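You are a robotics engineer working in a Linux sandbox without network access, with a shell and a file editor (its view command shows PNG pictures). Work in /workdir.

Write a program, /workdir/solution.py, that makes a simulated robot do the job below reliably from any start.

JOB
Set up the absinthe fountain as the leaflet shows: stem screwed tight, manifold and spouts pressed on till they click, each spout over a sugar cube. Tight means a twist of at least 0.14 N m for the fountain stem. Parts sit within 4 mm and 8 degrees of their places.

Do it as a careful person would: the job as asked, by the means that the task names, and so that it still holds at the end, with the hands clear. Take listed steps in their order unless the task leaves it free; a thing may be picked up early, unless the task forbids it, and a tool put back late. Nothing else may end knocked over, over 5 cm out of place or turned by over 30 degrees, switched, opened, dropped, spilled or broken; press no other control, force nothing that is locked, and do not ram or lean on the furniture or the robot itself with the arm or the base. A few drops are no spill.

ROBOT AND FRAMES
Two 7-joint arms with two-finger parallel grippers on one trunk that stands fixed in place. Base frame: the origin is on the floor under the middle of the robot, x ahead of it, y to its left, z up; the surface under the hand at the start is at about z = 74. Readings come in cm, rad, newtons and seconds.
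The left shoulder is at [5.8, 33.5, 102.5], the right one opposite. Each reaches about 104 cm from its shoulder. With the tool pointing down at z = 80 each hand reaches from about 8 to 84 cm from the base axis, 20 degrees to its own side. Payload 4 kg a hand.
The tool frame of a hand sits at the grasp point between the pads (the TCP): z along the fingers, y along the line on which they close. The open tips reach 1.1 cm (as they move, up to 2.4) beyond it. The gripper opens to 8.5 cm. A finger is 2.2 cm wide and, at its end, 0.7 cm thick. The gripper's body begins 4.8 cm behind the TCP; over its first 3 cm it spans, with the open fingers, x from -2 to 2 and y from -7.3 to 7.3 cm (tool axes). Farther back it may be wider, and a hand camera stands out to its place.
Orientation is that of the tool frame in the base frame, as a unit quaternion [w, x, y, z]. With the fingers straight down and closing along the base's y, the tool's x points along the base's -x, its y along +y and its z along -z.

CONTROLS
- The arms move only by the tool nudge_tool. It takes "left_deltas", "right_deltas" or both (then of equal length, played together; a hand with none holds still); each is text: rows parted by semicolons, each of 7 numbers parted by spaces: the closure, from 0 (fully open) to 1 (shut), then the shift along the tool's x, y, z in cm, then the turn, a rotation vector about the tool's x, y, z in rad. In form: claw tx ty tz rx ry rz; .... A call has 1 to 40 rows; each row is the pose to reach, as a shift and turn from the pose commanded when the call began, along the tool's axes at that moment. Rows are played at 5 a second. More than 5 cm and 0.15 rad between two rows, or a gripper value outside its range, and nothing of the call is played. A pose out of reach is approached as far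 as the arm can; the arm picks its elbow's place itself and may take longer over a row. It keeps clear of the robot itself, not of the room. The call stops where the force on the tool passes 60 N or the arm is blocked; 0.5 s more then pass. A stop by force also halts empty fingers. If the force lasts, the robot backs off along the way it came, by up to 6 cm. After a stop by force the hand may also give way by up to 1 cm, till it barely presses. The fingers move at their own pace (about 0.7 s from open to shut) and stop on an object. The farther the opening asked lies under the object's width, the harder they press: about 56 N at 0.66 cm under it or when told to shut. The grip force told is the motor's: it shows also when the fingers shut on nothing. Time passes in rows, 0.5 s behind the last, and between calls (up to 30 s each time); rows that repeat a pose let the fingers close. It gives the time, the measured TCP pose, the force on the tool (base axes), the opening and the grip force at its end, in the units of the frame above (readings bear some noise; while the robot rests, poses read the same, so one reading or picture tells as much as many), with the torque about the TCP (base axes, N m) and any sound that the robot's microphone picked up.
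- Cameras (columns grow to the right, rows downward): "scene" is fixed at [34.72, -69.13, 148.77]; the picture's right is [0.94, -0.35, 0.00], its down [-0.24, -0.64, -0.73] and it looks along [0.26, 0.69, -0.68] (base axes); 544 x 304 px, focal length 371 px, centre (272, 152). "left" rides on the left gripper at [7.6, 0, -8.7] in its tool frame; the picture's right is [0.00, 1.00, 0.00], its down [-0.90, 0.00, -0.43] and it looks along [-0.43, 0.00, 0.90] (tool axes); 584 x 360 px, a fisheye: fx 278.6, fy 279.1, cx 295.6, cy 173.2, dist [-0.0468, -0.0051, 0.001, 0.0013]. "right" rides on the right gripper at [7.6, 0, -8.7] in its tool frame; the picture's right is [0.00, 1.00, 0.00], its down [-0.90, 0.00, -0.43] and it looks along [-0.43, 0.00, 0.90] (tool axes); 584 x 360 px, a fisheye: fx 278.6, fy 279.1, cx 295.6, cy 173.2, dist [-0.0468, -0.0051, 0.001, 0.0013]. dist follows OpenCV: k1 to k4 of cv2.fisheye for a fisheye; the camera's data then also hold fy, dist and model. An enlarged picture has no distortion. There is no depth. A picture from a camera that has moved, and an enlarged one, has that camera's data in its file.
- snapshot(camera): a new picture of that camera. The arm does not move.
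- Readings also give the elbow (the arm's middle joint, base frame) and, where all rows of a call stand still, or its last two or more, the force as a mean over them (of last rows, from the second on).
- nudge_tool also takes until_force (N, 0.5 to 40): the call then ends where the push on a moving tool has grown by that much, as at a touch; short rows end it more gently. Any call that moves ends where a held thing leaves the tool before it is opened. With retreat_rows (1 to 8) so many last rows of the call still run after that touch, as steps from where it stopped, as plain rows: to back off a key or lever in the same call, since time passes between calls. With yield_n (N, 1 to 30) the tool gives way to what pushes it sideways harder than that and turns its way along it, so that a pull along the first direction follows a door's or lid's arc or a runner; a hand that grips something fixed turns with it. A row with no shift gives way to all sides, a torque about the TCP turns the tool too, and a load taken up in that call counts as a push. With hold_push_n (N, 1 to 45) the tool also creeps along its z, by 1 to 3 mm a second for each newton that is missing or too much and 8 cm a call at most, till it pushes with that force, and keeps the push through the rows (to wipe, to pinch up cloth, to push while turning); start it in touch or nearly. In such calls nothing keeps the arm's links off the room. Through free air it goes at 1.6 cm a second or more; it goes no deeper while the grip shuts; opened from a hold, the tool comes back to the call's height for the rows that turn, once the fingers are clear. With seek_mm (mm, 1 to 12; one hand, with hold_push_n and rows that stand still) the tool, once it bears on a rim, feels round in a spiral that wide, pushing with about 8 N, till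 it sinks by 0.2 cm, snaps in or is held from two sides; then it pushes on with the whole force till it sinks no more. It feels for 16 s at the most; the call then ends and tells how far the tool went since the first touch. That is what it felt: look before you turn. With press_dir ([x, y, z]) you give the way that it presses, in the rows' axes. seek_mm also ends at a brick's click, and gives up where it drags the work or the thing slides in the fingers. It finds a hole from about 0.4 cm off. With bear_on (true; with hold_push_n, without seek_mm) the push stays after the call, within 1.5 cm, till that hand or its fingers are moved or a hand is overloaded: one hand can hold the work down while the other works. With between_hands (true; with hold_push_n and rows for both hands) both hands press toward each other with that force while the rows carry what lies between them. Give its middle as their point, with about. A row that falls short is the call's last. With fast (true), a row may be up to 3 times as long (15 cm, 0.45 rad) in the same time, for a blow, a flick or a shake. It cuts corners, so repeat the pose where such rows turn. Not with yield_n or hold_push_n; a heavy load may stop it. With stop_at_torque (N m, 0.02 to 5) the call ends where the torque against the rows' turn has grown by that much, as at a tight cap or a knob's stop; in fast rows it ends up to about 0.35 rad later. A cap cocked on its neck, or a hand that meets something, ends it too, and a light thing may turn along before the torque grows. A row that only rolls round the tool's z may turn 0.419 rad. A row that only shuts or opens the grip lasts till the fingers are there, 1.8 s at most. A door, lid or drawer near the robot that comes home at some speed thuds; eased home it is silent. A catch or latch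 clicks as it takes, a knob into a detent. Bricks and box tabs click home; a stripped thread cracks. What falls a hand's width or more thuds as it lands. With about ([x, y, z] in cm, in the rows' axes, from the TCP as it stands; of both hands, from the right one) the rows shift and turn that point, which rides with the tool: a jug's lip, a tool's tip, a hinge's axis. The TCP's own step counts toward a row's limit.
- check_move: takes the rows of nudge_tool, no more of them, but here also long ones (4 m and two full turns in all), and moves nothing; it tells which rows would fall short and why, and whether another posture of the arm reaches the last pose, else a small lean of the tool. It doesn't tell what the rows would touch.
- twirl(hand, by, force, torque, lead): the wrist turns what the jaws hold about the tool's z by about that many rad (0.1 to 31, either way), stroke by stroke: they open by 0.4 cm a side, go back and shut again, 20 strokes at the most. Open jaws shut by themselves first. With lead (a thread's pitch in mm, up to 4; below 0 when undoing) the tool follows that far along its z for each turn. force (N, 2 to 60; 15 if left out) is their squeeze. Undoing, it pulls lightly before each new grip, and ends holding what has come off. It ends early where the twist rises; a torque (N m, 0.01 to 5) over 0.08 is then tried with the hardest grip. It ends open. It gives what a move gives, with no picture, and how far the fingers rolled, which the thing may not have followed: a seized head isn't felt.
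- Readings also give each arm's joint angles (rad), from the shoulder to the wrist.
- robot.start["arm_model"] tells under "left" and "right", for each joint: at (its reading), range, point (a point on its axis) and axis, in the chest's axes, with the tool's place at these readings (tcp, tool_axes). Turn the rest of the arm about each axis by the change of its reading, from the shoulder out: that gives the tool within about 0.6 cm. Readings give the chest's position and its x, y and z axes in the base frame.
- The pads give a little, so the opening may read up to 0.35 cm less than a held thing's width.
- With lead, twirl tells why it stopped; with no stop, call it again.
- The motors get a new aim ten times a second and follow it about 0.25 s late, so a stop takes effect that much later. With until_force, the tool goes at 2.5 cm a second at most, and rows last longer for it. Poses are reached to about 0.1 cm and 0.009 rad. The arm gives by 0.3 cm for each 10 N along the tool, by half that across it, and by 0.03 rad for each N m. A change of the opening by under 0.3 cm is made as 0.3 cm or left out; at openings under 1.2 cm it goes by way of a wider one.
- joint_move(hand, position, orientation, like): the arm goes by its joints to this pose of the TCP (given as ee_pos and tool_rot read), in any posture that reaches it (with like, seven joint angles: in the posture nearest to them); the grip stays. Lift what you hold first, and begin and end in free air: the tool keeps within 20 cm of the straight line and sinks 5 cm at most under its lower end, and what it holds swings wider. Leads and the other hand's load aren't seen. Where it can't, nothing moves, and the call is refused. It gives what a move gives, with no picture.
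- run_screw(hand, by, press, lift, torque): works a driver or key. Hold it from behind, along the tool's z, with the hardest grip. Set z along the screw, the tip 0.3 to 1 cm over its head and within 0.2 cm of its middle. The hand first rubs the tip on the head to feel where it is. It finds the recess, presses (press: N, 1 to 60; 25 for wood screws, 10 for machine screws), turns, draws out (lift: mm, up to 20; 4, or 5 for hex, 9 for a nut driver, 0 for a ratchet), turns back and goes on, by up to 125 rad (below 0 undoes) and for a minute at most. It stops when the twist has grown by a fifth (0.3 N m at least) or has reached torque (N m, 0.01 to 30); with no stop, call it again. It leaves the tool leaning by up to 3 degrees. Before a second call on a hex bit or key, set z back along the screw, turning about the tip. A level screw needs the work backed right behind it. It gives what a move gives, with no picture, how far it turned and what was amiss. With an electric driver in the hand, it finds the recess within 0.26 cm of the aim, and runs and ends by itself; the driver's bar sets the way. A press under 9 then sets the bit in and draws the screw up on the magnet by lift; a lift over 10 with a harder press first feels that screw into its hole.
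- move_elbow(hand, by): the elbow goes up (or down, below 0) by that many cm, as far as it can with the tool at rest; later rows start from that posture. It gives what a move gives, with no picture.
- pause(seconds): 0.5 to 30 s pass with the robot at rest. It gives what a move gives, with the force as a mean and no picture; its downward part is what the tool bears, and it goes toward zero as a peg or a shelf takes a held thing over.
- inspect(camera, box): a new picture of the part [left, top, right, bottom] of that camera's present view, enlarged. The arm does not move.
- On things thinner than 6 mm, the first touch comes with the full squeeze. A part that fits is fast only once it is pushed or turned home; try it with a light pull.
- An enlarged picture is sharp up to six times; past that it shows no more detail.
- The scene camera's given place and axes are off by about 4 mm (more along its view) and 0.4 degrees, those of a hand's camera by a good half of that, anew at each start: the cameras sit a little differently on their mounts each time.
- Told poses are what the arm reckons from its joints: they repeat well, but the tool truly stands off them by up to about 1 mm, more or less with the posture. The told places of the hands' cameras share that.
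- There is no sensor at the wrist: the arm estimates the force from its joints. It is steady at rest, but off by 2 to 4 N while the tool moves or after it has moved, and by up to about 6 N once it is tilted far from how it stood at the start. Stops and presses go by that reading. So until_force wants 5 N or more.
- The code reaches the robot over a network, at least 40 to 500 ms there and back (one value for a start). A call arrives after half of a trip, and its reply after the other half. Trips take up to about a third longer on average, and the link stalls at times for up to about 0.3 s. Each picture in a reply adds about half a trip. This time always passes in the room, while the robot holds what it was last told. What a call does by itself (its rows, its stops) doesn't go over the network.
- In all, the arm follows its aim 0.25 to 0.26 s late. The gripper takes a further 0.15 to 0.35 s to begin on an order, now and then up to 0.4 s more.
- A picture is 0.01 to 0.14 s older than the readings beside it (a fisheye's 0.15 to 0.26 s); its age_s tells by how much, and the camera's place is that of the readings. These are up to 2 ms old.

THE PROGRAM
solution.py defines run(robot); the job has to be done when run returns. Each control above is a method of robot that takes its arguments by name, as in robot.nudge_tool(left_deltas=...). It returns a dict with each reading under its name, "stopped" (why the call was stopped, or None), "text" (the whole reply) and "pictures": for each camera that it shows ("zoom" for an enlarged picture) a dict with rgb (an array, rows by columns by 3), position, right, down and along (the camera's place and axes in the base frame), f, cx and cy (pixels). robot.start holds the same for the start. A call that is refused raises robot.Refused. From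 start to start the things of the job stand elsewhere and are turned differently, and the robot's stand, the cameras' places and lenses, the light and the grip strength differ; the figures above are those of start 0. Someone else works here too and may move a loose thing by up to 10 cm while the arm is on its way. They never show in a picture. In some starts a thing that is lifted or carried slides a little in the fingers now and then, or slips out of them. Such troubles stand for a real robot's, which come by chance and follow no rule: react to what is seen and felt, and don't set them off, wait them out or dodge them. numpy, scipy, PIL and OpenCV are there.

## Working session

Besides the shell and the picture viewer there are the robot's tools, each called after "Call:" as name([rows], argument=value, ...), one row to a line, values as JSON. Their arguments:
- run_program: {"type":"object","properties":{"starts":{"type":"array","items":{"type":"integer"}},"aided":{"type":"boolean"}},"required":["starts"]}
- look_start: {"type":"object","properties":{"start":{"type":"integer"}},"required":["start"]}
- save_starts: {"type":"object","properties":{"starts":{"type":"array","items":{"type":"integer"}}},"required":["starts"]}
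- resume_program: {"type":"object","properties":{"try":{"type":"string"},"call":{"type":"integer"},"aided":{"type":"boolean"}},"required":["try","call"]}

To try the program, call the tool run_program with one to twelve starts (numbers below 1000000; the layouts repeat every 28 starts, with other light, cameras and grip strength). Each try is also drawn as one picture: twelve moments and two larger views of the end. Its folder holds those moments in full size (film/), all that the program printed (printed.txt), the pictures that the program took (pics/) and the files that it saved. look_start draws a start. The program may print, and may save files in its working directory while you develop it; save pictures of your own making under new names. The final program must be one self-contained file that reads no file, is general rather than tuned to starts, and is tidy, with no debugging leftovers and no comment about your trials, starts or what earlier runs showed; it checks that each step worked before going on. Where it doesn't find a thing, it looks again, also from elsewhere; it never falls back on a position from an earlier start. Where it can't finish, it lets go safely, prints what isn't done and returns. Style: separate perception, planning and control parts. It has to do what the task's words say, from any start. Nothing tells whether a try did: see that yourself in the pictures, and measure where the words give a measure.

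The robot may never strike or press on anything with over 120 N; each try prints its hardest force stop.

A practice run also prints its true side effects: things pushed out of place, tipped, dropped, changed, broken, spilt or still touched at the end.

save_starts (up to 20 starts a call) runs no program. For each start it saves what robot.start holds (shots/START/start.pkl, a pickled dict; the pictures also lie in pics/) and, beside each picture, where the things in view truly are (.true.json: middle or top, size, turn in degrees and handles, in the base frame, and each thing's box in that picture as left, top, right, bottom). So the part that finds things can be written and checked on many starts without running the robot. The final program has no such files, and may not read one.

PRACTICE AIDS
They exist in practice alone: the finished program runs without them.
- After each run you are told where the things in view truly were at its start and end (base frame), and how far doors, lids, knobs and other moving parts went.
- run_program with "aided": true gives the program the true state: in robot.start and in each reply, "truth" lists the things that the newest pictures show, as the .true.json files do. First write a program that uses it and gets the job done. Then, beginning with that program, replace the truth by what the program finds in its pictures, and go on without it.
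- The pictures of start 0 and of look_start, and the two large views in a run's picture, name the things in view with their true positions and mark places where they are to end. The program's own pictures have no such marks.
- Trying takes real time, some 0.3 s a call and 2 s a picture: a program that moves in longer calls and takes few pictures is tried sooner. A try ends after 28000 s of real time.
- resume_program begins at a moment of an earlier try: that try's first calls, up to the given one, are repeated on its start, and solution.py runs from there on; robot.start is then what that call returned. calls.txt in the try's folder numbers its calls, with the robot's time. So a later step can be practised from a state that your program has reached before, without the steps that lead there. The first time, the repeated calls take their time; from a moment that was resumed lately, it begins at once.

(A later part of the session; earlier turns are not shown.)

View /workdir/tmp/m.png

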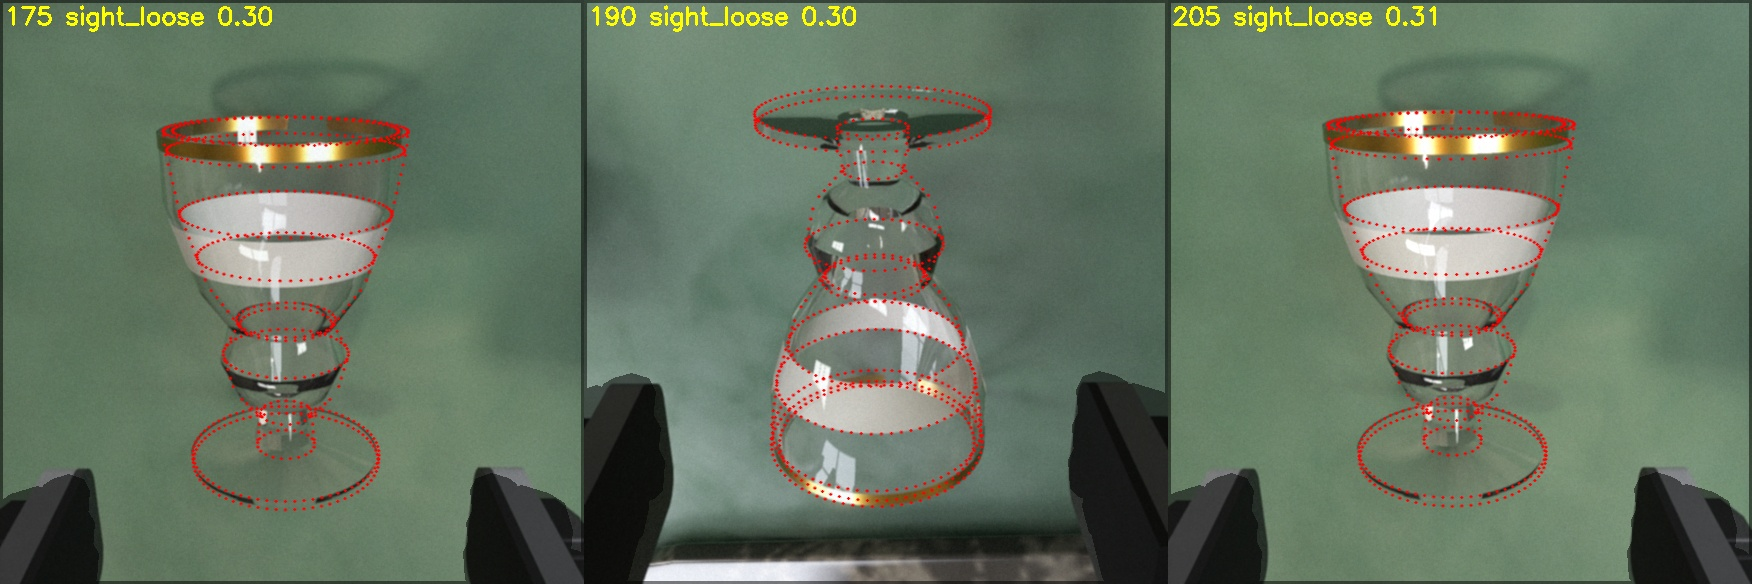

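```bash
cd /workdir && ls && wc -l src/*.py && cat tools/build.sh
```

```text
dev
pics
runs
shots
solution.py
src
start0
tmp
tools
   98 src/00_head.py
  273 src/10_shapes.py
  334 src/20_see.py
  169 src/30_plan.py
  253 src/35_grasps.py
  185 src/40_control.py
  203 src/45_place.py
  378 src/50_job.py
 1893 total
#!/bin/bash
cd /workdir; cat src/*.py > solution.py; for f in "$@"; do cat dev/$f.py >> solution.py; done; python3 -c "import solution" && wc -l solution.py; rm -rf __pycache__
```

```bash
cd /workdir && cat src/00_head.py src/10_shapes.py
```

```text
"""Sets up the absinthe fountain in the order of its leaflet.

The file has five parts: the shapes of the things, perception (edge models
fitted to the hand cameras' pictures), planning (kinematics, clearance, grasps),
control (the hands) and the job itself.  Lengths are in cm, angles in rad,
forces in N; a pose is a 4 x 4 matrix in the robot's base frame.
"""
import contextlib
import copy
import itertools
from collections import Counter
from dataclasses import dataclass
from functools import cached_property

import cv2
import numpy as np
from scipy import ndimage, optimize
from scipy.spatial import cKDTree
from scipy.spatial.transform import Rotation

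TABLE = 74.0


class Trouble(Exception):
    """A step did not go as it should; the message says how."""


class Refusal(Trouble):
    """The robot would not begin a move."""


class Lost(Trouble):
    """A thing is not where it was thought to be; it is marked to be looked for."""

    def __init__(self, thing, message):
        super().__init__(message)
        thing.missed = True


# ----------------------------------------------------------------- geometry

def shift(x=0.0, y=0.0, z=0.0):
    pose = np.eye(4)
    pose[:3, 3] = x, y, z
    return pose


def turn(x=0.0, y=0.0, z=0.0):
    """The pose of a rotation vector."""
    pose = np.eye(4)
    pose[:3, :3] = cv2.Rodrigues(np.array([x, y, z], float))[0]
    return pose


def inverse(pose):
    return np.linalg.inv(pose)


def apply(pose, points):
    return np.asarray(points, float) @ pose[:3, :3].T + pose[:3, 3]


def lifted(pose, height):
    return shift(z=height) @ pose


def rotation_vector(pose):
    return Rotation.from_matrix(pose[:3, :3]).as_rotvec()


def yaw_of(pose):
    return np.arctan2(pose[1, 0], pose[0, 0])


def tilt_of(pose):
    return np.arccos(np.clip(pose[2, 2], -1, 1))


def distance(a, b):
    return np.linalg.norm(a[:3, 3] - b[:3, 3])


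def height_over(a, b):
    return a[2, 3] - b[2, 3]


def unit(vectors):
    return vectors / (np.linalg.norm(vectors, axis=-1, keepdims=True) + 1e-12)


def around(count):
    return np.arange(count) * 2 * np.pi / count


UP = np.array([0.0, 0.0, 1.0])
DOWN = turn(y=np.pi)


# ------------------------------------------------------------------- shapes

def spread_along(corners, spacing):
    """Points along a polyline, with its direction at each."""
    points, directions = [], []
    for a, b in zip(corners[:-1], corners[1:]):
        count = max(1, round(np.linalg.norm(b - a) / spacing))
        points.append(a + np.outer((np.arange(count) + 0.5) / count, b - a))
        directions.append(np.tile(unit(b - a), (count, 1)))
    return np.vstack(points), np.vstack(directions)


def circle(radius, z, spacing):
    """Points on a level circle, with their outward directions."""
    angles = around(max(8, round(2 * np.pi * radius / spacing)))
    outward = np.c_[np.cos(angles), np.sin(angles), 0 * angles]
    return radius * outward + [0, 0, z], outward


def within(polygon, x, y):
    inside = np.zeros(x.shape, bool)
    for (x0, y0), (x1, y1) in zip(polygon, np.roll(polygon, -1, axis=0)):
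        if y0 != y1:
            inside ^= ((y0 > y) != (y1 > y)) & (x < x0 + (y - y0) * (x1 - x0) / (y1 - y0))
    return inside


class Lathe:
    """A solid of revolution; its profile (r, z) runs up the outside and down the inside."""

    def __init__(self, profile, colour, frame=np.eye(4)):
        self.profile, self.colour, self.frame = np.array(profile, float), colour, frame

    def contains(self, points):
        return within(self.profile, np.hypot(points[..., 0], points[..., 1]), points[..., 2])

    def skin(self, spacing):
        """Points of the surface and their normals."""
        rings = []
        for (r, z), (dr, dz) in zip(*spread_along(self.profile, spacing)):
            points, outward = circle(r, z, spacing)
            rings.append((points, dz * outward - [0, 0, dr]))
        return [np.vstack(column) for column in zip(*rings)]

    def edges(self, eye, spacing):
        """Creases and outline as seen from `eye`: points, tangents and normals."""
        found = []
        sides = unit(np.diff(self.profile, axis=0))
        for (r, z), before, after in zip(self.profile[1:], sides, sides[1:]):
            if before @ after < 0.8:
                points, outward = circle(r, z, spacing)
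                dr, dz = unit(before + after)
                found.append((points, np.cross(UP, outward), dz * outward - [0, 0, dr]))
        places, sides = spread_along(self.profile, spacing)
        (r, z), (dr, dz) = places.T, sides.T
        cosine = (r + dr * (eye[2] - z) / np.maximum(dz, 1e-6)) / (np.hypot(*eye[:2]) + 1e-6)
        grazed = (np.abs(cosine) < 1) & (dz > 0.2)
        for sign in (-1, 1):
            angle = np.arctan2(eye[1], eye[0]) + sign * np.arccos(np.clip(cosine, -1, 1))
            outward = np.c_[np.cos(angle), np.sin(angle), 0 * angle]
            points = r[:, None] * outward + np.outer(z, UP)
            normals = dz[:, None] * outward - np.outer(dr, UP)
            found.append((points[grazed], unit(np.cross(normals, eye - points))[grazed], normals[grazed]))
        return [np.vstack(column) for column in zip(*found)]


class Prism:
    """An upright prism; its outline (x, y) runs anticlockwise."""

    def __init__(self, outline, bottom, top, colour, frame=np.eye(4)):
        self.outline, self.bottom, self.top = np.array(outline, float), bottom, top
        self.colour, self.frame = colour, frame
        self.loop = np.c_[np.vstack([self.outline, self.outline[:1]]), np.zeros(len(outline) + 1)]

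    def contains(self, points):
        x, y, z = np.moveaxis(points, -1, 0)
        return within(self.outline, x, y) & (z > self.bottom) & (z < self.top)

    def skin(self, spacing):
        low, high = self.outline.min(axis=0), self.outline.max(axis=0)
        x, y = np.meshgrid(*[spread_along(np.array([[a], [b]]), spacing)[0] for a, b in zip(low, high)])
        face = np.c_[x.ravel(), y.ravel(), 0 * x.ravel()][within(self.outline, x, y).ravel()]
        found = [(face + z * UP, 0 * face + side * UP) for z, side in ((self.bottom, -1), (self.top, 1))]
        wall, along = spread_along(self.loop, spacing)
        for z in spread_along(np.array([[self.bottom], [self.top]]), spacing)[0]:
            found.append((wall + z * UP, np.cross(along, UP)))
        return [np.vstack(column) for column in zip(*found)]

    def edges(self, eye, spacing):
        wall, along = spread_along(self.loop, spacing)
        found = [(wall + z * UP, along, unit(np.cross(along, UP) + side * UP))
                 for z, side in ((self.bottom, -1), (self.top, 1))]
        sides = unit(np.diff(self.loop, axis=0))
        for corner, before, after in zip(self.loop, np.roll(sides, 1, axis=0), sides):
            if before @ after < 0.5:
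                points, up = spread_along(corner + np.outer([self.bottom, self.top], UP), spacing)
                found.append((points, up, np.cross(unit(before + after), up)))
        return [np.vstack(column) for column in zip(*found)]


def rod(radius, bottom, top, colour, frame=np.eye(4), bevel=0.04):
    return Lathe([(0, bottom + bevel), (radius - bevel, bottom + bevel), (radius, bottom + 3 * bevel),
                  (radius, top - 3 * bevel), (radius - bevel, top - bevel), (0, top - bevel)], colour, frame)


def pipe(start, end, radius, colour):
    way = np.subtract(end, start)
    slant = np.arctan2(way[0], way[2])
    return Lathe([(radius, 0), (radius, np.linalg.norm(way))], colour, shift(*start) @ turn(y=slant))


def rectangle(length, width, corner=0.0):
    if not corner:
        return np.array([(1, -1), (1, 1), (-1, 1), (-1, -1)]) * [length / 2, width / 2]
    return [(x + corner * np.cos(angle), y + corner * np.sin(angle))
            for k, (x, y) in enumerate(rectangle(length - 2 * corner, width - 2 * corner))
            for angle in (k - 1 + np.linspace(0, 1, 6)) * np.pi / 2]


class Kind:
    """The shape that things of one kind share.

    `rests` are the poses in which such a thing stays put at the origin of a level
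    surface, the usual one first; `period` is the turn about its own z after
    which it looks the same (0 for a round thing); `marks` are circles (r, z)
    that show on it besides its edges.
    """

    def __init__(self, name, solids, rests=(np.eye(4),), period=0.0, marks=()):
        self.name, self.solids, self.rests, self.period, self.marks = name, solids, rests, period, marks
        self.surface = np.vstack([apply(solid.frame, solid.skin(0.6)[0]) for solid in solids])
        low, high = self.surface.min(axis=0), self.surface.max(axis=0)
        self.middle = (low + high) / 2
        self.radius = np.linalg.norm(self.surface - self.middle, axis=1).max()
        self.spacing = 0.08 + 0.03 * self.radius
        self.least_score = 0.42 if solids[0].colour == 'grey' else 0.33

    def seen(self, points, normals, eye):
        """Which of these points of its own the shape does not hide from `eye`."""
        reach = np.r_[0, np.geomspace(0.08, min(2 * self.radius, 12), 36)]
        rays = (points + 0.05 * normals)[:, None] + unit(eye - points)[:, None] * reach[:, None]
        hidden = np.zeros(len(points), bool)
        for solid in self.solids:
            if solid.colour != 'clear':
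                hidden |= solid.contains(apply(inverse(solid.frame), rays)).any(axis=1)
        return ~hidden

    def edges(self, pose, eye):
        """The edges that show from `eye`: points, tangents and weights, in the base frame."""
        eye = apply(inverse(pose), eye)
        found = []
        for solid in self.solids:
            points, tangents, normals = solid.edges(apply(inverse(solid.frame), eye), self.spacing)
            axes = solid.frame[:3, :3].T
            weights = np.full(len(points), 0.25 if solid.colour == 'clear' else 1.0)
            if solid.colour == 'grey':
                # Metal that does not face upward mirrors the table and hardly shows against it.
                weights = np.interp(normals @ axes @ pose[2, :3], [-0.3, 0.4], [0.25, 1.0])
            found.append(np.c_[apply(solid.frame, points), tangents @ axes, normals @ axes, weights])
        for radius, z in self.marks:
            points, outward = circle(radius, z, self.spacing)
            found.append(np.c_[points, np.cross(UP, outward), 0 * points + UP, np.ones(len(points))])
        found = np.vstack(found)
        found = found[self.seen(found[:, :3], found[:, 6:9], eye)]
        return apply(pose, found[:, :3]), found[:, 3:6] @ pose[:3, :3].T, found[:, 9]

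    def patches(self, pose, eye):
        """Points of the faces that show from `eye`, by their colour."""
        eye, found = apply(inverse(pose), eye), {}
        for solid in self.solids:
            if solid.colour != 'clear':
                points, normals = solid.skin(2.5 * self.spacing)
                points, normals = apply(solid.frame, points), normals @ solid.frame[:3, :3].T
                facing = np.sum(normals * unit(eye - points), axis=1) > 0.55
                if solid.colour == 'grey':
                    facing &= normals @ pose[2, :3] > 0.7
                points = points[facing][self.seen(points[facing], normals[facing], eye)]
                found.setdefault(solid.colour, []).append(apply(pose, points))
        return {colour: np.vstack(points) for colour, points in found.items()}


def lying(height, middle, slope=0.0):
    """The rest of a round thing on its side: the point `middle` of its axis is at `height`."""
    return shift(z=height) @ turn(y=np.pi / 2 + slope) @ shift(z=-middle)


RING_OFFSET, SOCKET_OFFSET, SOCKET_TOP, VALVE_OFFSET, BLOCK_TOP = 9.7, 3.4, 2.62, 3.62, 2.0

BASE = Kind('base', [
    Prism(rectangle(27.7, 9.4, 3.5), 0, 1.2, 'grey'),
    Lathe([(2.88, 1.2), (2.88, 1.5), (1.9, 1.8), (0, 1.8)], 'grey'),
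    rod(0.44, 1.8, 2.65, 'gold'),
    *[Lathe([(3.06, 1.2), (3.06, 1.88), (2.7, 1.88), (2.7, 1.2)], 'grey', shift(x=side * RING_OFFSET))
      for side in (-1, 1)]], period=np.pi)
STEM = Kind('stem', [
    Lathe([(0, 0), (1.8, 0), (1.8, 1.4), (1.1, 2.2), (0.9, 3.0), (1.3, 4.2), (1.3, 6.5), (0.85, 7.5),
           (0.8, 9.8), (1.38, 10.7), (1.38, 11.2), (0, 11.2)], 'grey'),
    rod(0.6, 11.2, 12.4, 'gold')], rests=[lying(1.58, 6.2, 0.042), np.eye(4)])
GLASS = Kind('glass', [
    Lathe([(0, 0), (2.6, 0), (2.6, 0.25), (0.8, 0.4), (0.7, 1.4), (1.4, 2.2), (1.65, 3.2), (1.2, 4.0),
           (2.0, 5.2), (2.54, 6.9), (2.8, 8.4), (2.8, 8.8)], 'clear')],
    rests=[np.eye(4), lying(2.7, 4.4, -0.023)],
    marks=[(2.81, 8.8), (2.6, 8.8), (2.76, 8.38), (2.2, 5.84), (2.56, 6.9), (1.28, 4.12)])
GRILLE = Kind('grille', [
    Lathe([(0, 0), (2.45, 0), (2.45, 0.7), (2.86, 0.7), (2.86, 1.7), (2.74, 1.7), (2.7, 1.04), (2.26, 0.86),
           (0, 0.76)], 'grey')], rests=[np.eye(4), shift(z=1.7) @ DOWN], marks=[(2.26, 0.88)])
CUBE = Kind('cube', [Prism(rectangle(1.58, 1.58), 0.05, 1.55, 'white')], period=np.pi / 2)
MANIFOLD = Kind('manifold', [
    Lathe([(0, 0), (1.35, 0), (1.35, 2.1), (2.39, 2.1), (2.39, 5.0), (2.05, 5.0), (2.0, 2.7), (0, 2.7)], 'grey'),
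    *[Lathe([(0, 0.4), (0.83, 0.4), (0.83, SOCKET_TOP), (0.48, SOCKET_TOP), (0.48, 1.0), (0, 1.0)], 'grey',
            shift(x=side * SOCKET_OFFSET)) for side in (-1, 1)]],
    rests=[np.eye(4), *[lying(2.35, 2.5, slope) @ turn(z=np.pi / 2 + roll)
                        for slope in (-0.35, 0) for roll in (-0.21, 0.21)], shift(z=5.0) @ DOWN], period=np.pi)
SPOUT = Kind('spout', [
    rod(0.4, -1.45, 0, 'gold'),
    Lathe([(0, 0.04), (0.68, 0.04), (0.68, 1.14), (0.6, 1.26), (0, 1.26)], 'gold'),
    Lathe([(0, 0), (0.75, 0), (0.75, 1.35), (0, 1.43)], 'gold', shift(x=VALVE_OFFSET)),
    Prism(rectangle(1.51, 0.24), 1.45, 2.42, 'gold', shift(x=VALVE_OFFSET)),
    Lathe([(0.33 * np.sin(angle), -0.33 * np.cos(angle)) for angle in np.linspace(0, np.pi, 7)], 'gold',
          shift(6.4, 0, -0.13) @ turn(x=np.pi / 2)),
    *[pipe(a, b, 0.33, 'gold') for a, b in itertools.pairwise(
        [(0.7, 0, 0.65), (5.62, 0, 0.65), (6.01, 0, 0.55), (6.3, 0, 0.26), (6.4, 0, -0.13), (6.4, 0, -1.1)])]],
    rests=[shift(z=0.75) @ turn(x=side * np.pi / 2) @ shift(-3.125, 0, -0.475) for side in (1, -1)],
    period=2 * np.pi)
SEAL = Kind('seal', [
    Lathe([(1.6, 0), (2.0, 0), (2.0, 2.5), (2.4, 2.5), (2.4, 3.0), (1.65, 3.0), (1.56, 2.72), (1.6, 0)], 'red')],
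    rests=[np.eye(4), lying(2.2, 1.5, -0.197), shift(z=3.0) @ DOWN])
GLOBE = Kind('globe', [
    Lathe([(0, 0), (1.4, 0), (1.4, 2.1), (3.0, 2.6), (4.2, 3.8), (4.7, 5.5), (4.4, 7.4), (3.5, 8.9),
           (2.8, 9.45), (2.8, 11.0)], 'clear')],
    marks=[(2.82, 11.0), (2.56, 11.0), (2.5, 9.64)])
LID = Kind('lid', [
    Lathe([(0, 0), (2.4, 0), (2.4, 0.8), (2.9, 0.8), (2.9, 1.1), (1.8, 1.7), (0.45, 2.1), (0.45, 2.8),
           (0.9, 2.8), (0.9, 3.7), (0.5, 4.0), (0, 4.1)], 'grey')], rests=[np.eye(4), lying(1.71, 2.05, 0.656)])
BLOCK = Kind('block', [
    Prism(rectangle(15, 4.4), 0, BLOCK_TOP, 'wood', shift(y=1.2)),
    *[Prism(rectangle(1.6, 2.4), 0, 1.6, 'wood', shift(side * 5.8, -2.2)) for side in (-1, 1)]],
    period=2 * np.pi)
LEAFLET = Kind('leaflet', [
    Prism(rectangle(42, 29.7), -0.3, 0, 'white', shift(y=-9.65) @ turn(x=1.1) @ shift(y=14.85))], period=2 * np.pi)


@dataclass(eq=False)
class Thing:
    """One thing in the room.

    It is `fitted` as part of the fountain, `missed` if not seen where it should be,
    and `upset` if it may have fallen.
    """
    kind: Kind
    pose: np.ndarray
    fitted: bool = False
    missed: bool = False
    upset: bool = False

    @property
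    def middle(self):
        return apply(self.pose, self.kind.middle)

    @property
    def top(self):
        return np.array([*self.middle[:2], self.surface()[:, 2].max() - 0.8])

    def surface(self):
        return apply(self.pose, self.kind.surface)

    def covers(self, point):
        """Whether a point lies within the thing's outline as seen from above."""
        return np.linalg.norm(self.surface()[:, :2] - point[:2], axis=1).min() < 0.6

    def meets(self, other):
        return self.covers(other.middle) or other.covers(self.middle)
```

```bash
cd /workdir && cat src/20_see.py
```

```text
# --------------------------------------------------------------- perception

COLOURS = ('grey', 'gold', 'red', 'wood', 'white')
COLOUR_SHARE = 0.35
CAMERA_MOUNT = np.array([[0.0, -0.9021, -0.4315, 7.6],
                         [1.0, 0.0, 0.0, 0.0],
                         [0.0, -0.4315, 0.9021, -8.7],
                         [0.0, 0.0, 0.0, 1.0]])


def ramp(value, zero, one):
    return np.clip((value - zero) / (one - zero), 0, 1)


def colour_maps(rgb):
    """How well each pixel fits each of COLOURS."""
    rgb = cv2.GaussianBlur(rgb.astype(np.float32), (0, 0), 0.7)
    red, green, blue = np.moveaxis(np.log(rgb + 12), -1, 0)
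    warm, greenish = red - green, 2 * green - red - blue
    grey = ramp(greenish, 0.25, 0.12) * ramp(warm, 0.24, 0.16) * ramp(warm, -0.14, -0.05)
    maps = {'grey': grey,
            'gold': ramp(greenish, 0.1, 0.25) * ramp(warm, -0.05, 0.05),
            'red': ramp(greenish, -0.08, -0.2) * ramp(warm, 0.25, 0.4),
            'wood': ramp(greenish, 0.15, 0.06) * ramp(warm, 0.1, 0.17) * ramp(warm, 0.5, 0.4),
            'white': grey * ramp(warm, 0.18, 0.1) * ramp(rgb[..., 1], 110, 190)}
    return [maps[colour] for colour in COLOURS]


def edge_map(rgb, valid, blur):
    """Thin edges as their strength times the cosine and sine of twice their direction."""
    roots = np.sqrt(rgb.astype(np.float32) + 10)
    roots = cv2.GaussianBlur(2.2 * roots - 1.2 * roots.mean(axis=2, keepdims=True), (0, 0), blur)
    dx, dy = cv2.Sobel(roots, -1, 1, 0) / 8, cv2.Sobel(roots, -1, 0, 1) / 8
    doubled = np.sum(dx * dx - dy * dy + 2j * dx * dy, axis=2)
    size, angle = np.sqrt(np.abs(doubled)), np.angle(doubled) / 2
    rows, columns = np.indices(size.shape, np.float32)
    ridge = valid.copy()
    for side in (-1, 1):
        ridge &= size >= cv2.remap(size, columns + side * np.cos(angle), rows + side * np.sin(angle), cv2.INTER_LINEAR)
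    noise = np.median(size[valid]) + 0.01 if valid.any() else 1.0
    strength = np.maximum(size - 1.8 * noise, 0)
    strength *= ridge / (strength + 2.0 * noise) / np.maximum(np.abs(np.cos(angle)), np.abs(np.sin(angle)))
    return -np.dstack([strength * np.cos(2 * angle), strength * np.sin(2 * angle)])


def widen(edges, blur):
    """Edges blurred so that a single one keeps its strength."""
    return cv2.GaussianBlur(edges, (0, 0), blur) * np.float32(blur * np.sqrt(2 * np.pi))


class Lens:
    """A camera's projection at the place where it stands."""

    def __init__(self, picture, pose):
        self.pose = pose
        self.focal = np.array([picture['f'], picture.get('fy', picture['f'])])
        self.centre = np.array([picture['cx'], picture['cy']])
        self.distortion = picture['dist'] if picture.get('model') == 'fisheye' else None
        self.size = np.array(picture['rgb'].shape[1::-1])

    @property
    def eye(self):
        return self.pose[:3, 3]

    def project(self, points):
        local = (np.asarray(points) - self.eye) @ self.pose[:3, :3]
        if self.distortion is None:
            return self.centre + self.focal * local[..., :2] / np.maximum(local[..., 2:], 1e-3)
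        aside = np.linalg.norm(local[..., :2], axis=-1, keepdims=True) + 1e-9
        angle = np.arctan2(aside, local[..., 2:]).clip(max=1.4)
        bent = angle * np.polyval([*self.distortion[::-1], 1], angle ** 2)
        return self.centre + self.focal * local[..., :2] * bent / aside


def told_pose(picture):
    pose = np.eye(4)
    pose[:3] = np.c_[picture['right'], picture['down'], picture['along'], picture['position']]
    return pose


class View(Lens):
    """A picture of a hand's camera, without what lies behind `covers`, the corners of convex bodies."""

    def __init__(self, picture, tool, mount_error, covers):
        super().__init__(picture, tool @ mount_error @ inverse(tool) @ told_pose(picture))
        self.rgb, self.tool = np.asarray(picture['rgb']), tool
        valid = np.zeros(self.rgb.shape[:2], np.uint8)
        valid[3:-3, 3:-3] = 1
        if self.distortion is not None:
            cv2.circle(valid, self.centre.astype(int).tolist(), int(self.focal[0] * 0.97) + 100, 0, 200)
        for points in covers:
            if np.all((points - self.eye) @ self.pose[:3, 2] > 0.5):
                cv2.fillConvexPoly(valid, cv2.convexHull(self.project(points).clip(-9999, 9999).astype(np.int32)), 0)
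        self.valid = valid > 0

    @cached_property
    def edges(self):
        return edge_map(self.rgb, self.valid, 1.2 if self.distortion is None else 0.8)

    @cached_property
    def colours(self):
        return dict(zip(COLOURS, colour_maps(self.rgb)))

    def index(self, pixels):
        """Where these pixels lie in a flattened picture; those outside go to its rim."""
        pixels = (pixels + 0.5).clip(0, self.size - 1).astype(np.int32)
        return pixels[..., 1] * self.size[0] + pixels[..., 0]

    def shows(self, points):
        return self.valid.ravel()[self.index(self.project(points))]


def nudged(pose, pivot, change):
    """A pose shifted along and turned about the axes of the frame `pivot`."""
    return pivot @ shift(*change[:3]) @ turn(*change[3:]) @ inverse(pivot) @ pose


def match(kind, pose, view, pivot, changes):
    """How well a view shows the shape at each of some small changes of a pose, and on how much of it."""
    def pixels(points):
        local = apply(inverse(pivot), points)
        motions = [0 * local + axis for axis in np.eye(3)] + [np.cross(axis, local) for axis in np.eye(3)]
        here = view.project(points)
        rates = np.array([view.project(points + 1e-3 * motion @ pivot[:3, :3].T) - here for motion in motions]) * 1e3
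        return here.astype(np.float32) + np.tensordot(changes.astype(np.float32), rates.astype(np.float32), 1)

    points, tangents, weights = kind.edges(pose, view.eye)
    shown = view.shows(points)
    if shown.sum() < 10:
        return np.zeros(len(changes)), 0.0
    share = weights[shown].sum() / weights.sum()
    points, tangents, weights = points[shown], tangents[shown], weights[shown]
    along = unit(view.project(points + 0.01 * tangents) - view.project(points))
    places = pixels(points)
    scatter = np.sqrt(np.mean(np.sum((places - places.mean(axis=0)) * along[:, ::-1] * [1, -1], axis=2) ** 2))
    found = widen(view.edges, float(np.clip(0.45 * scatter, 1.2, 12))).reshape(-1, 2)[view.index(places)]
    agreement = found[..., 0] * (along[:, 0] ** 2 - along[:, 1] ** 2) + found[..., 1] * 2 * along.prod(axis=1)
    scores = agreement.clip(0, 1) @ weights / weights.sum()
    tints = []
    for colour, points in kind.patches(pose, view.eye).items():
        points = points[view.shows(points)]
        if len(points):
            tints.append(view.colours[colour].ravel()[view.index(pixels(points))].mean(axis=1))
    if tints:
        scores = (1 - COLOUR_SHARE) * scores + COLOUR_SHARE * np.mean(tints, axis=0)
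    return scores, share


def judge(kind, pose, views, pivot=np.eye(4), changes=np.zeros((1, 6))):
    scores, shares = zip(*[match(kind, pose, view, pivot, changes) for view in views])
    return np.array(shares) @ np.array(scores) / max(sum(shares), 0.3)


def fit(kind, pose, views, doubt, pivot=None):
    """The pose near `pose` that the views support best, and its score from 0 to 1.

    `doubt` gives the standard deviations of the shifts along and the turns about the
    axes of `pivot` (upright axes through the thing's middle if left out).  Samples are
    drawn round the best ones so far, on edges that get sharper as they close in.
    """
    pivot = shift(*apply(pose, kind.middle)) if pivot is None else pivot
    doubt = np.array(doubt, float)
    free = np.flatnonzero(doubt)
    random = np.random.default_rng(0)
    mean, covariance = np.zeros(len(free)), np.eye(len(free))
    for _ in range(5 + len(free)):
        samples = random.multivariate_normal(mean, covariance, 120 * len(free))
        change, changes = np.zeros(6), np.zeros((len(samples), 6))
        change[free], changes[:, free] = mean * doubt[free], (samples - mean) * doubt[free]
        scores = judge(kind, nudged(pose, pivot, change), views, pivot, changes) - 0.003 * np.sum(samples ** 2, axis=1)
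        best = samples[np.argsort(-scores)[:len(samples) // 12]]
        mean, covariance = best.mean(axis=0), 1.3 * np.atleast_2d(np.cov(best.T)) + 0.1 * covariance
    change[free] = mean * doubt[free]
    pose = nudged(pose, pivot, change)
    return pose, float(judge(kind, pose, views)[0])


def fit_sparingly(kind, pose, views, doubts, pivot, margin=0.03):
    """The fit within the first of ever wider doubts, unless one within a wider doubt is clearly better."""
    best, best_score = pose, -1.0
    for doubt in doubts:
        found, score = fit(kind, pose, views, doubt, pivot)
        if score > best_score + margin:
            best, best_score = found, score
    return best, best_score


def resting_doubt(thing, slack):
    """How a thing that rests on a level surface may have moved, by about `slack` at its rim."""
    has_heading = thing.kind.period or abs(thing.pose[2, 2]) < 0.9
    return [slack, slack, 0, 0, 0, min(0.25, slack / thing.kind.radius) if has_heading else 0]


def estimate_mount_error(views, thing):
    """How a hand's camera sits off its told place, from several views of one upright round thing."""
    kind, top = thing.kind, UP * thing.kind.surface[:, 2].max()
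    sightings = []
    for view in views:
        pose, score = fit(kind, thing.pose, [view], resting_doubt(thing, 0.4))
        if score > kind.least_score:
            sightings.append((view, apply(fit(kind, pose, [view], [0.1, 0.1, 0.25, 0, 0, 0])[0], top)))
    if len(sightings) < 5:
        raise Lost(thing, f'there are too few good views of the {kind.name}')

    def error(values):
        return CAMERA_MOUNT @ shift(*values[:3]) @ turn(*values[3:6]) @ inverse(CAMERA_MOUNT)

    def misfit(values):
        terms = [values[:3] / 0.22, values[3:6] / 0.004]
        for view, seen in sightings:
            off = apply(view.tool @ error(values) @ inverse(view.tool), seen) - [*values[6:], TABLE + top[2]]
            ray = unit(seen - view.eye)
            terms.append((off - 0.85 * ray * (off @ ray)) / 0.03)
        return np.concatenate(terms)

    found = optimize.least_squares(misfit, np.r_[np.zeros(6), thing.pose[:2, 3]],
                                   x_scale=[1, 1, 1, 0.02, 0.02, 0.02, 1, 1])
    if np.sqrt(np.mean(found.fun[6:] ** 2)) > 2.5:
        raise Lost(thing, f'the views of the {kind.name} do not agree')
    return error(found.x)


class Overview:
    """Several views laid over each other on level planes, to search a part of the table.

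    Unless things may have been `upset`, they are looked for in their usual rest alone.
    """

    CELL, MARGIN, DIRECTIONS = 0.2, 120, 12

    def __init__(self, views, low, high, upset):
        self.views, self.low, self.upset = views, np.array(low, float), upset
        self.shape = np.round((np.array(high) - low) / self.CELL).astype(int)
        self.sheets = [self.rectify(view) for view in views]
        self.planes = {}

    def rectify(self, view):
        """A view's weighted edges and colours on the table round the point under the camera."""
        height = view.eye[2] - TABLE
        half = int(1.25 * height / self.CELL)
        y, x = np.meshgrid(*[np.arange(-half, half + 1) * self.CELL] * 2)
        pixels = view.project(view.eye + np.dstack([x, y, 0 * x - height])).astype(np.float32)
        valid = cv2.remap(view.valid.astype(np.uint8), pixels, None, cv2.INTER_NEAREST) > 0
        rgb = cv2.remap(view.rgb, pixels, None, cv2.INTER_LINEAR)
        weight = valid * np.maximum((height ** 2 / (height ** 2 + x * x + y * y)) ** 3 - 0.058, 0)
        sheet = np.dstack([widen(edge_map(rgb, valid, 0.7), 1.1), *colour_maps(rgb), np.ones(x.shape)])
        return (sheet * weight[..., None]).astype(np.float32)

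    def plane(self, level):
        """Edges by direction, and colours, at `level` half-centimetres over the table (0 to 100)."""
        if level not in self.planes:
            total = 0
            for view, sheet in zip(self.views, self.sheets):
                scale = 1 - level / 2 / (view.eye[2] - TABLE)
                x, y = (view.eye[:2] - self.low) / self.CELL + self.MARGIN - scale * (len(sheet) // 2)
                total = total + cv2.warpAffine(sheet, np.array([[scale, 0, y], [0, scale, x]]),
                                               (self.shape + 2 * self.MARGIN)[::-1].tolist())
            cosine, sine, *colours = np.moveaxis(total[..., :-1] / (total[..., -1:] + 0.02), -1, 0)
            layers = [cosine * np.float32(np.cos(angle)) + sine * np.float32(np.sin(angle))
                      for angle in around(self.DIRECTIONS)]
            self.planes[level] = [(100 * layer.clip(0, 1)).astype(np.uint8) for layer in layers + colours]
        return self.planes[level]

    def probes(self, kind, rest):
        """Points of a resting shape as seen from above, with tangent, colour (-1 at an edge) and weight."""
        pose, eye = lifted(rest, TABLE), np.array([0.1, 0, 500])
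        points, tangents, weights = kind.edges(pose, eye)
        patches = {colour: spots for colour, spots in kind.patches(pose, eye).items() if len(spots)}
        groups = [(points, tangents, -1, weights, 1 - COLOUR_SHARE * bool(patches), 130)]
        groups += [(spots, 0 * spots, COLOURS.index(colour), np.ones(len(spots)), COLOUR_SHARE / len(patches), 40)
                   for colour, spots in patches.items()]
        rows = []
        for points, tangents, colour, weights, share, most in groups:
            usable = np.flatnonzero((points[:, 2] < TABLE + 12) & (np.abs(tangents[:, 2]) < 0.95))
            pick = np.random.default_rng(0).permutation(usable)[:most]
            rows.append(np.c_[points[pick], tangents[pick], np.full(len(pick), colour),
                              share * weights[pick] / weights[pick].sum()])
        return np.vstack(rows)

    def candidates(self, kind, rest):
        """Likely places for a shape at rest, the best first."""
        period = kind.period if abs(rest[2, 2]) > 0.99 else 2 * np.pi
        yaws = np.arange(0, period + 1e-6, np.clip(0.5 / kind.radius, 0.05, 0.2))
        probes = self.probes(kind, rest)
        best, best_yaw = np.zeros(self.shape, np.float32), np.zeros(self.shape)
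        for yaw in yaws:
            score = np.zeros(self.shape, np.float32)
            cells = np.round(apply(turn(z=yaw), probes[:, :3])[:, :2] / self.CELL).astype(int) + self.MARGIN
            for (i, j), (_, _, z, dx, dy, _, colour, weight) in zip(cells, probes):
                direction = round((np.pi / 2 - np.arctan2(dy, dx) - yaw) * self.DIRECTIONS / np.pi) % self.DIRECTIONS
                layer = self.plane(round(2 * (z - TABLE)))[direction if colour < 0 else self.DIRECTIONS + int(colour)]
                score += np.float32(weight / 100) * layer[i:i + self.shape[0], j:j + self.shape[1]]
            best_yaw[score > best] = yaw
            best = np.maximum(best, score)
        peaks = np.argwhere((best == ndimage.maximum_filter(best, 13)) & (best > 0.1))
        return [Thing(kind, shift(*(self.low + cell * self.CELL), TABLE) @ turn(z=best_yaw[tuple(cell)]) @ rest,
                      upset=self.upset)
                for cell in sorted(peaks, key=lambda cell: -best[tuple(cell)])[:60]]

    def refine(self, thing):
        """Fits a thing to the three views that show it best, and returns its score."""
        points = thing.surface()[::7]
        views = sorted(self.views, key=lambda view: -view.shows(points).mean() ** 2 / np.linalg.norm(view.eye - thing.middle))
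        fits = [fit(thing.kind, thing.pose, [view], resting_doubt(thing, 0.25)) for view in views[:3]]
        thing.pose = max(fits, key=lambda found: found[1])[0]
        return np.mean([score for _, score in fits])

    def options(self, kind, count, known):
        """Things of a kind that may be at places which the `known` things leave free, each with its score."""
        rests = [(rest, None) for rest in kind.rests[:None if self.upset else 1]]
        rests[:0] = [(shift(z=BLOCK_TOP), thing) for thing in known if thing.kind is BLOCK and kind is CUBE]
        scored = []
        for rank, (rest, stand) in enumerate(rests):
            free = (thing for thing in self.candidates(kind, rest) if (stand is None or stand.covers(thing.middle))
                    and not any(thing.meets(other) for other in known if other is not stand))
            scored += [(self.refine(thing) - 0.05 * bool(rank), thing) for thing in itertools.islice(free, count)]
        return [(score, thing) for score, thing in scored if score > 0.28]

    def identify(self, wanted, known):
        """The things that together explain the views best, at most as many of each kind as are `wanted`."""
        scored = [entry for kind, count in wanted.items()
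                  for entry in self.options(kind, count + 2 + len(wanted) // 3, known)]
        if not scored:
            return []
        scores, things = zip(*scored)
        rules = [([thing.kind is kind for thing in things], count) for kind, count in wanted.items()]
        rules += [([thing in pair for thing in things], 1)
                  for pair in itertools.combinations(things, 2) if Thing.meets(*pair)]
        members, limits = zip(*rules)
        best = optimize.milp(0.2 - np.array(scores), integrality=1, bounds=(0, 1),
                             constraints=(np.array(members, float), 0, limits))
        return [thing for thing, chosen in zip(things, best.x) if chosen > 0.5]
```

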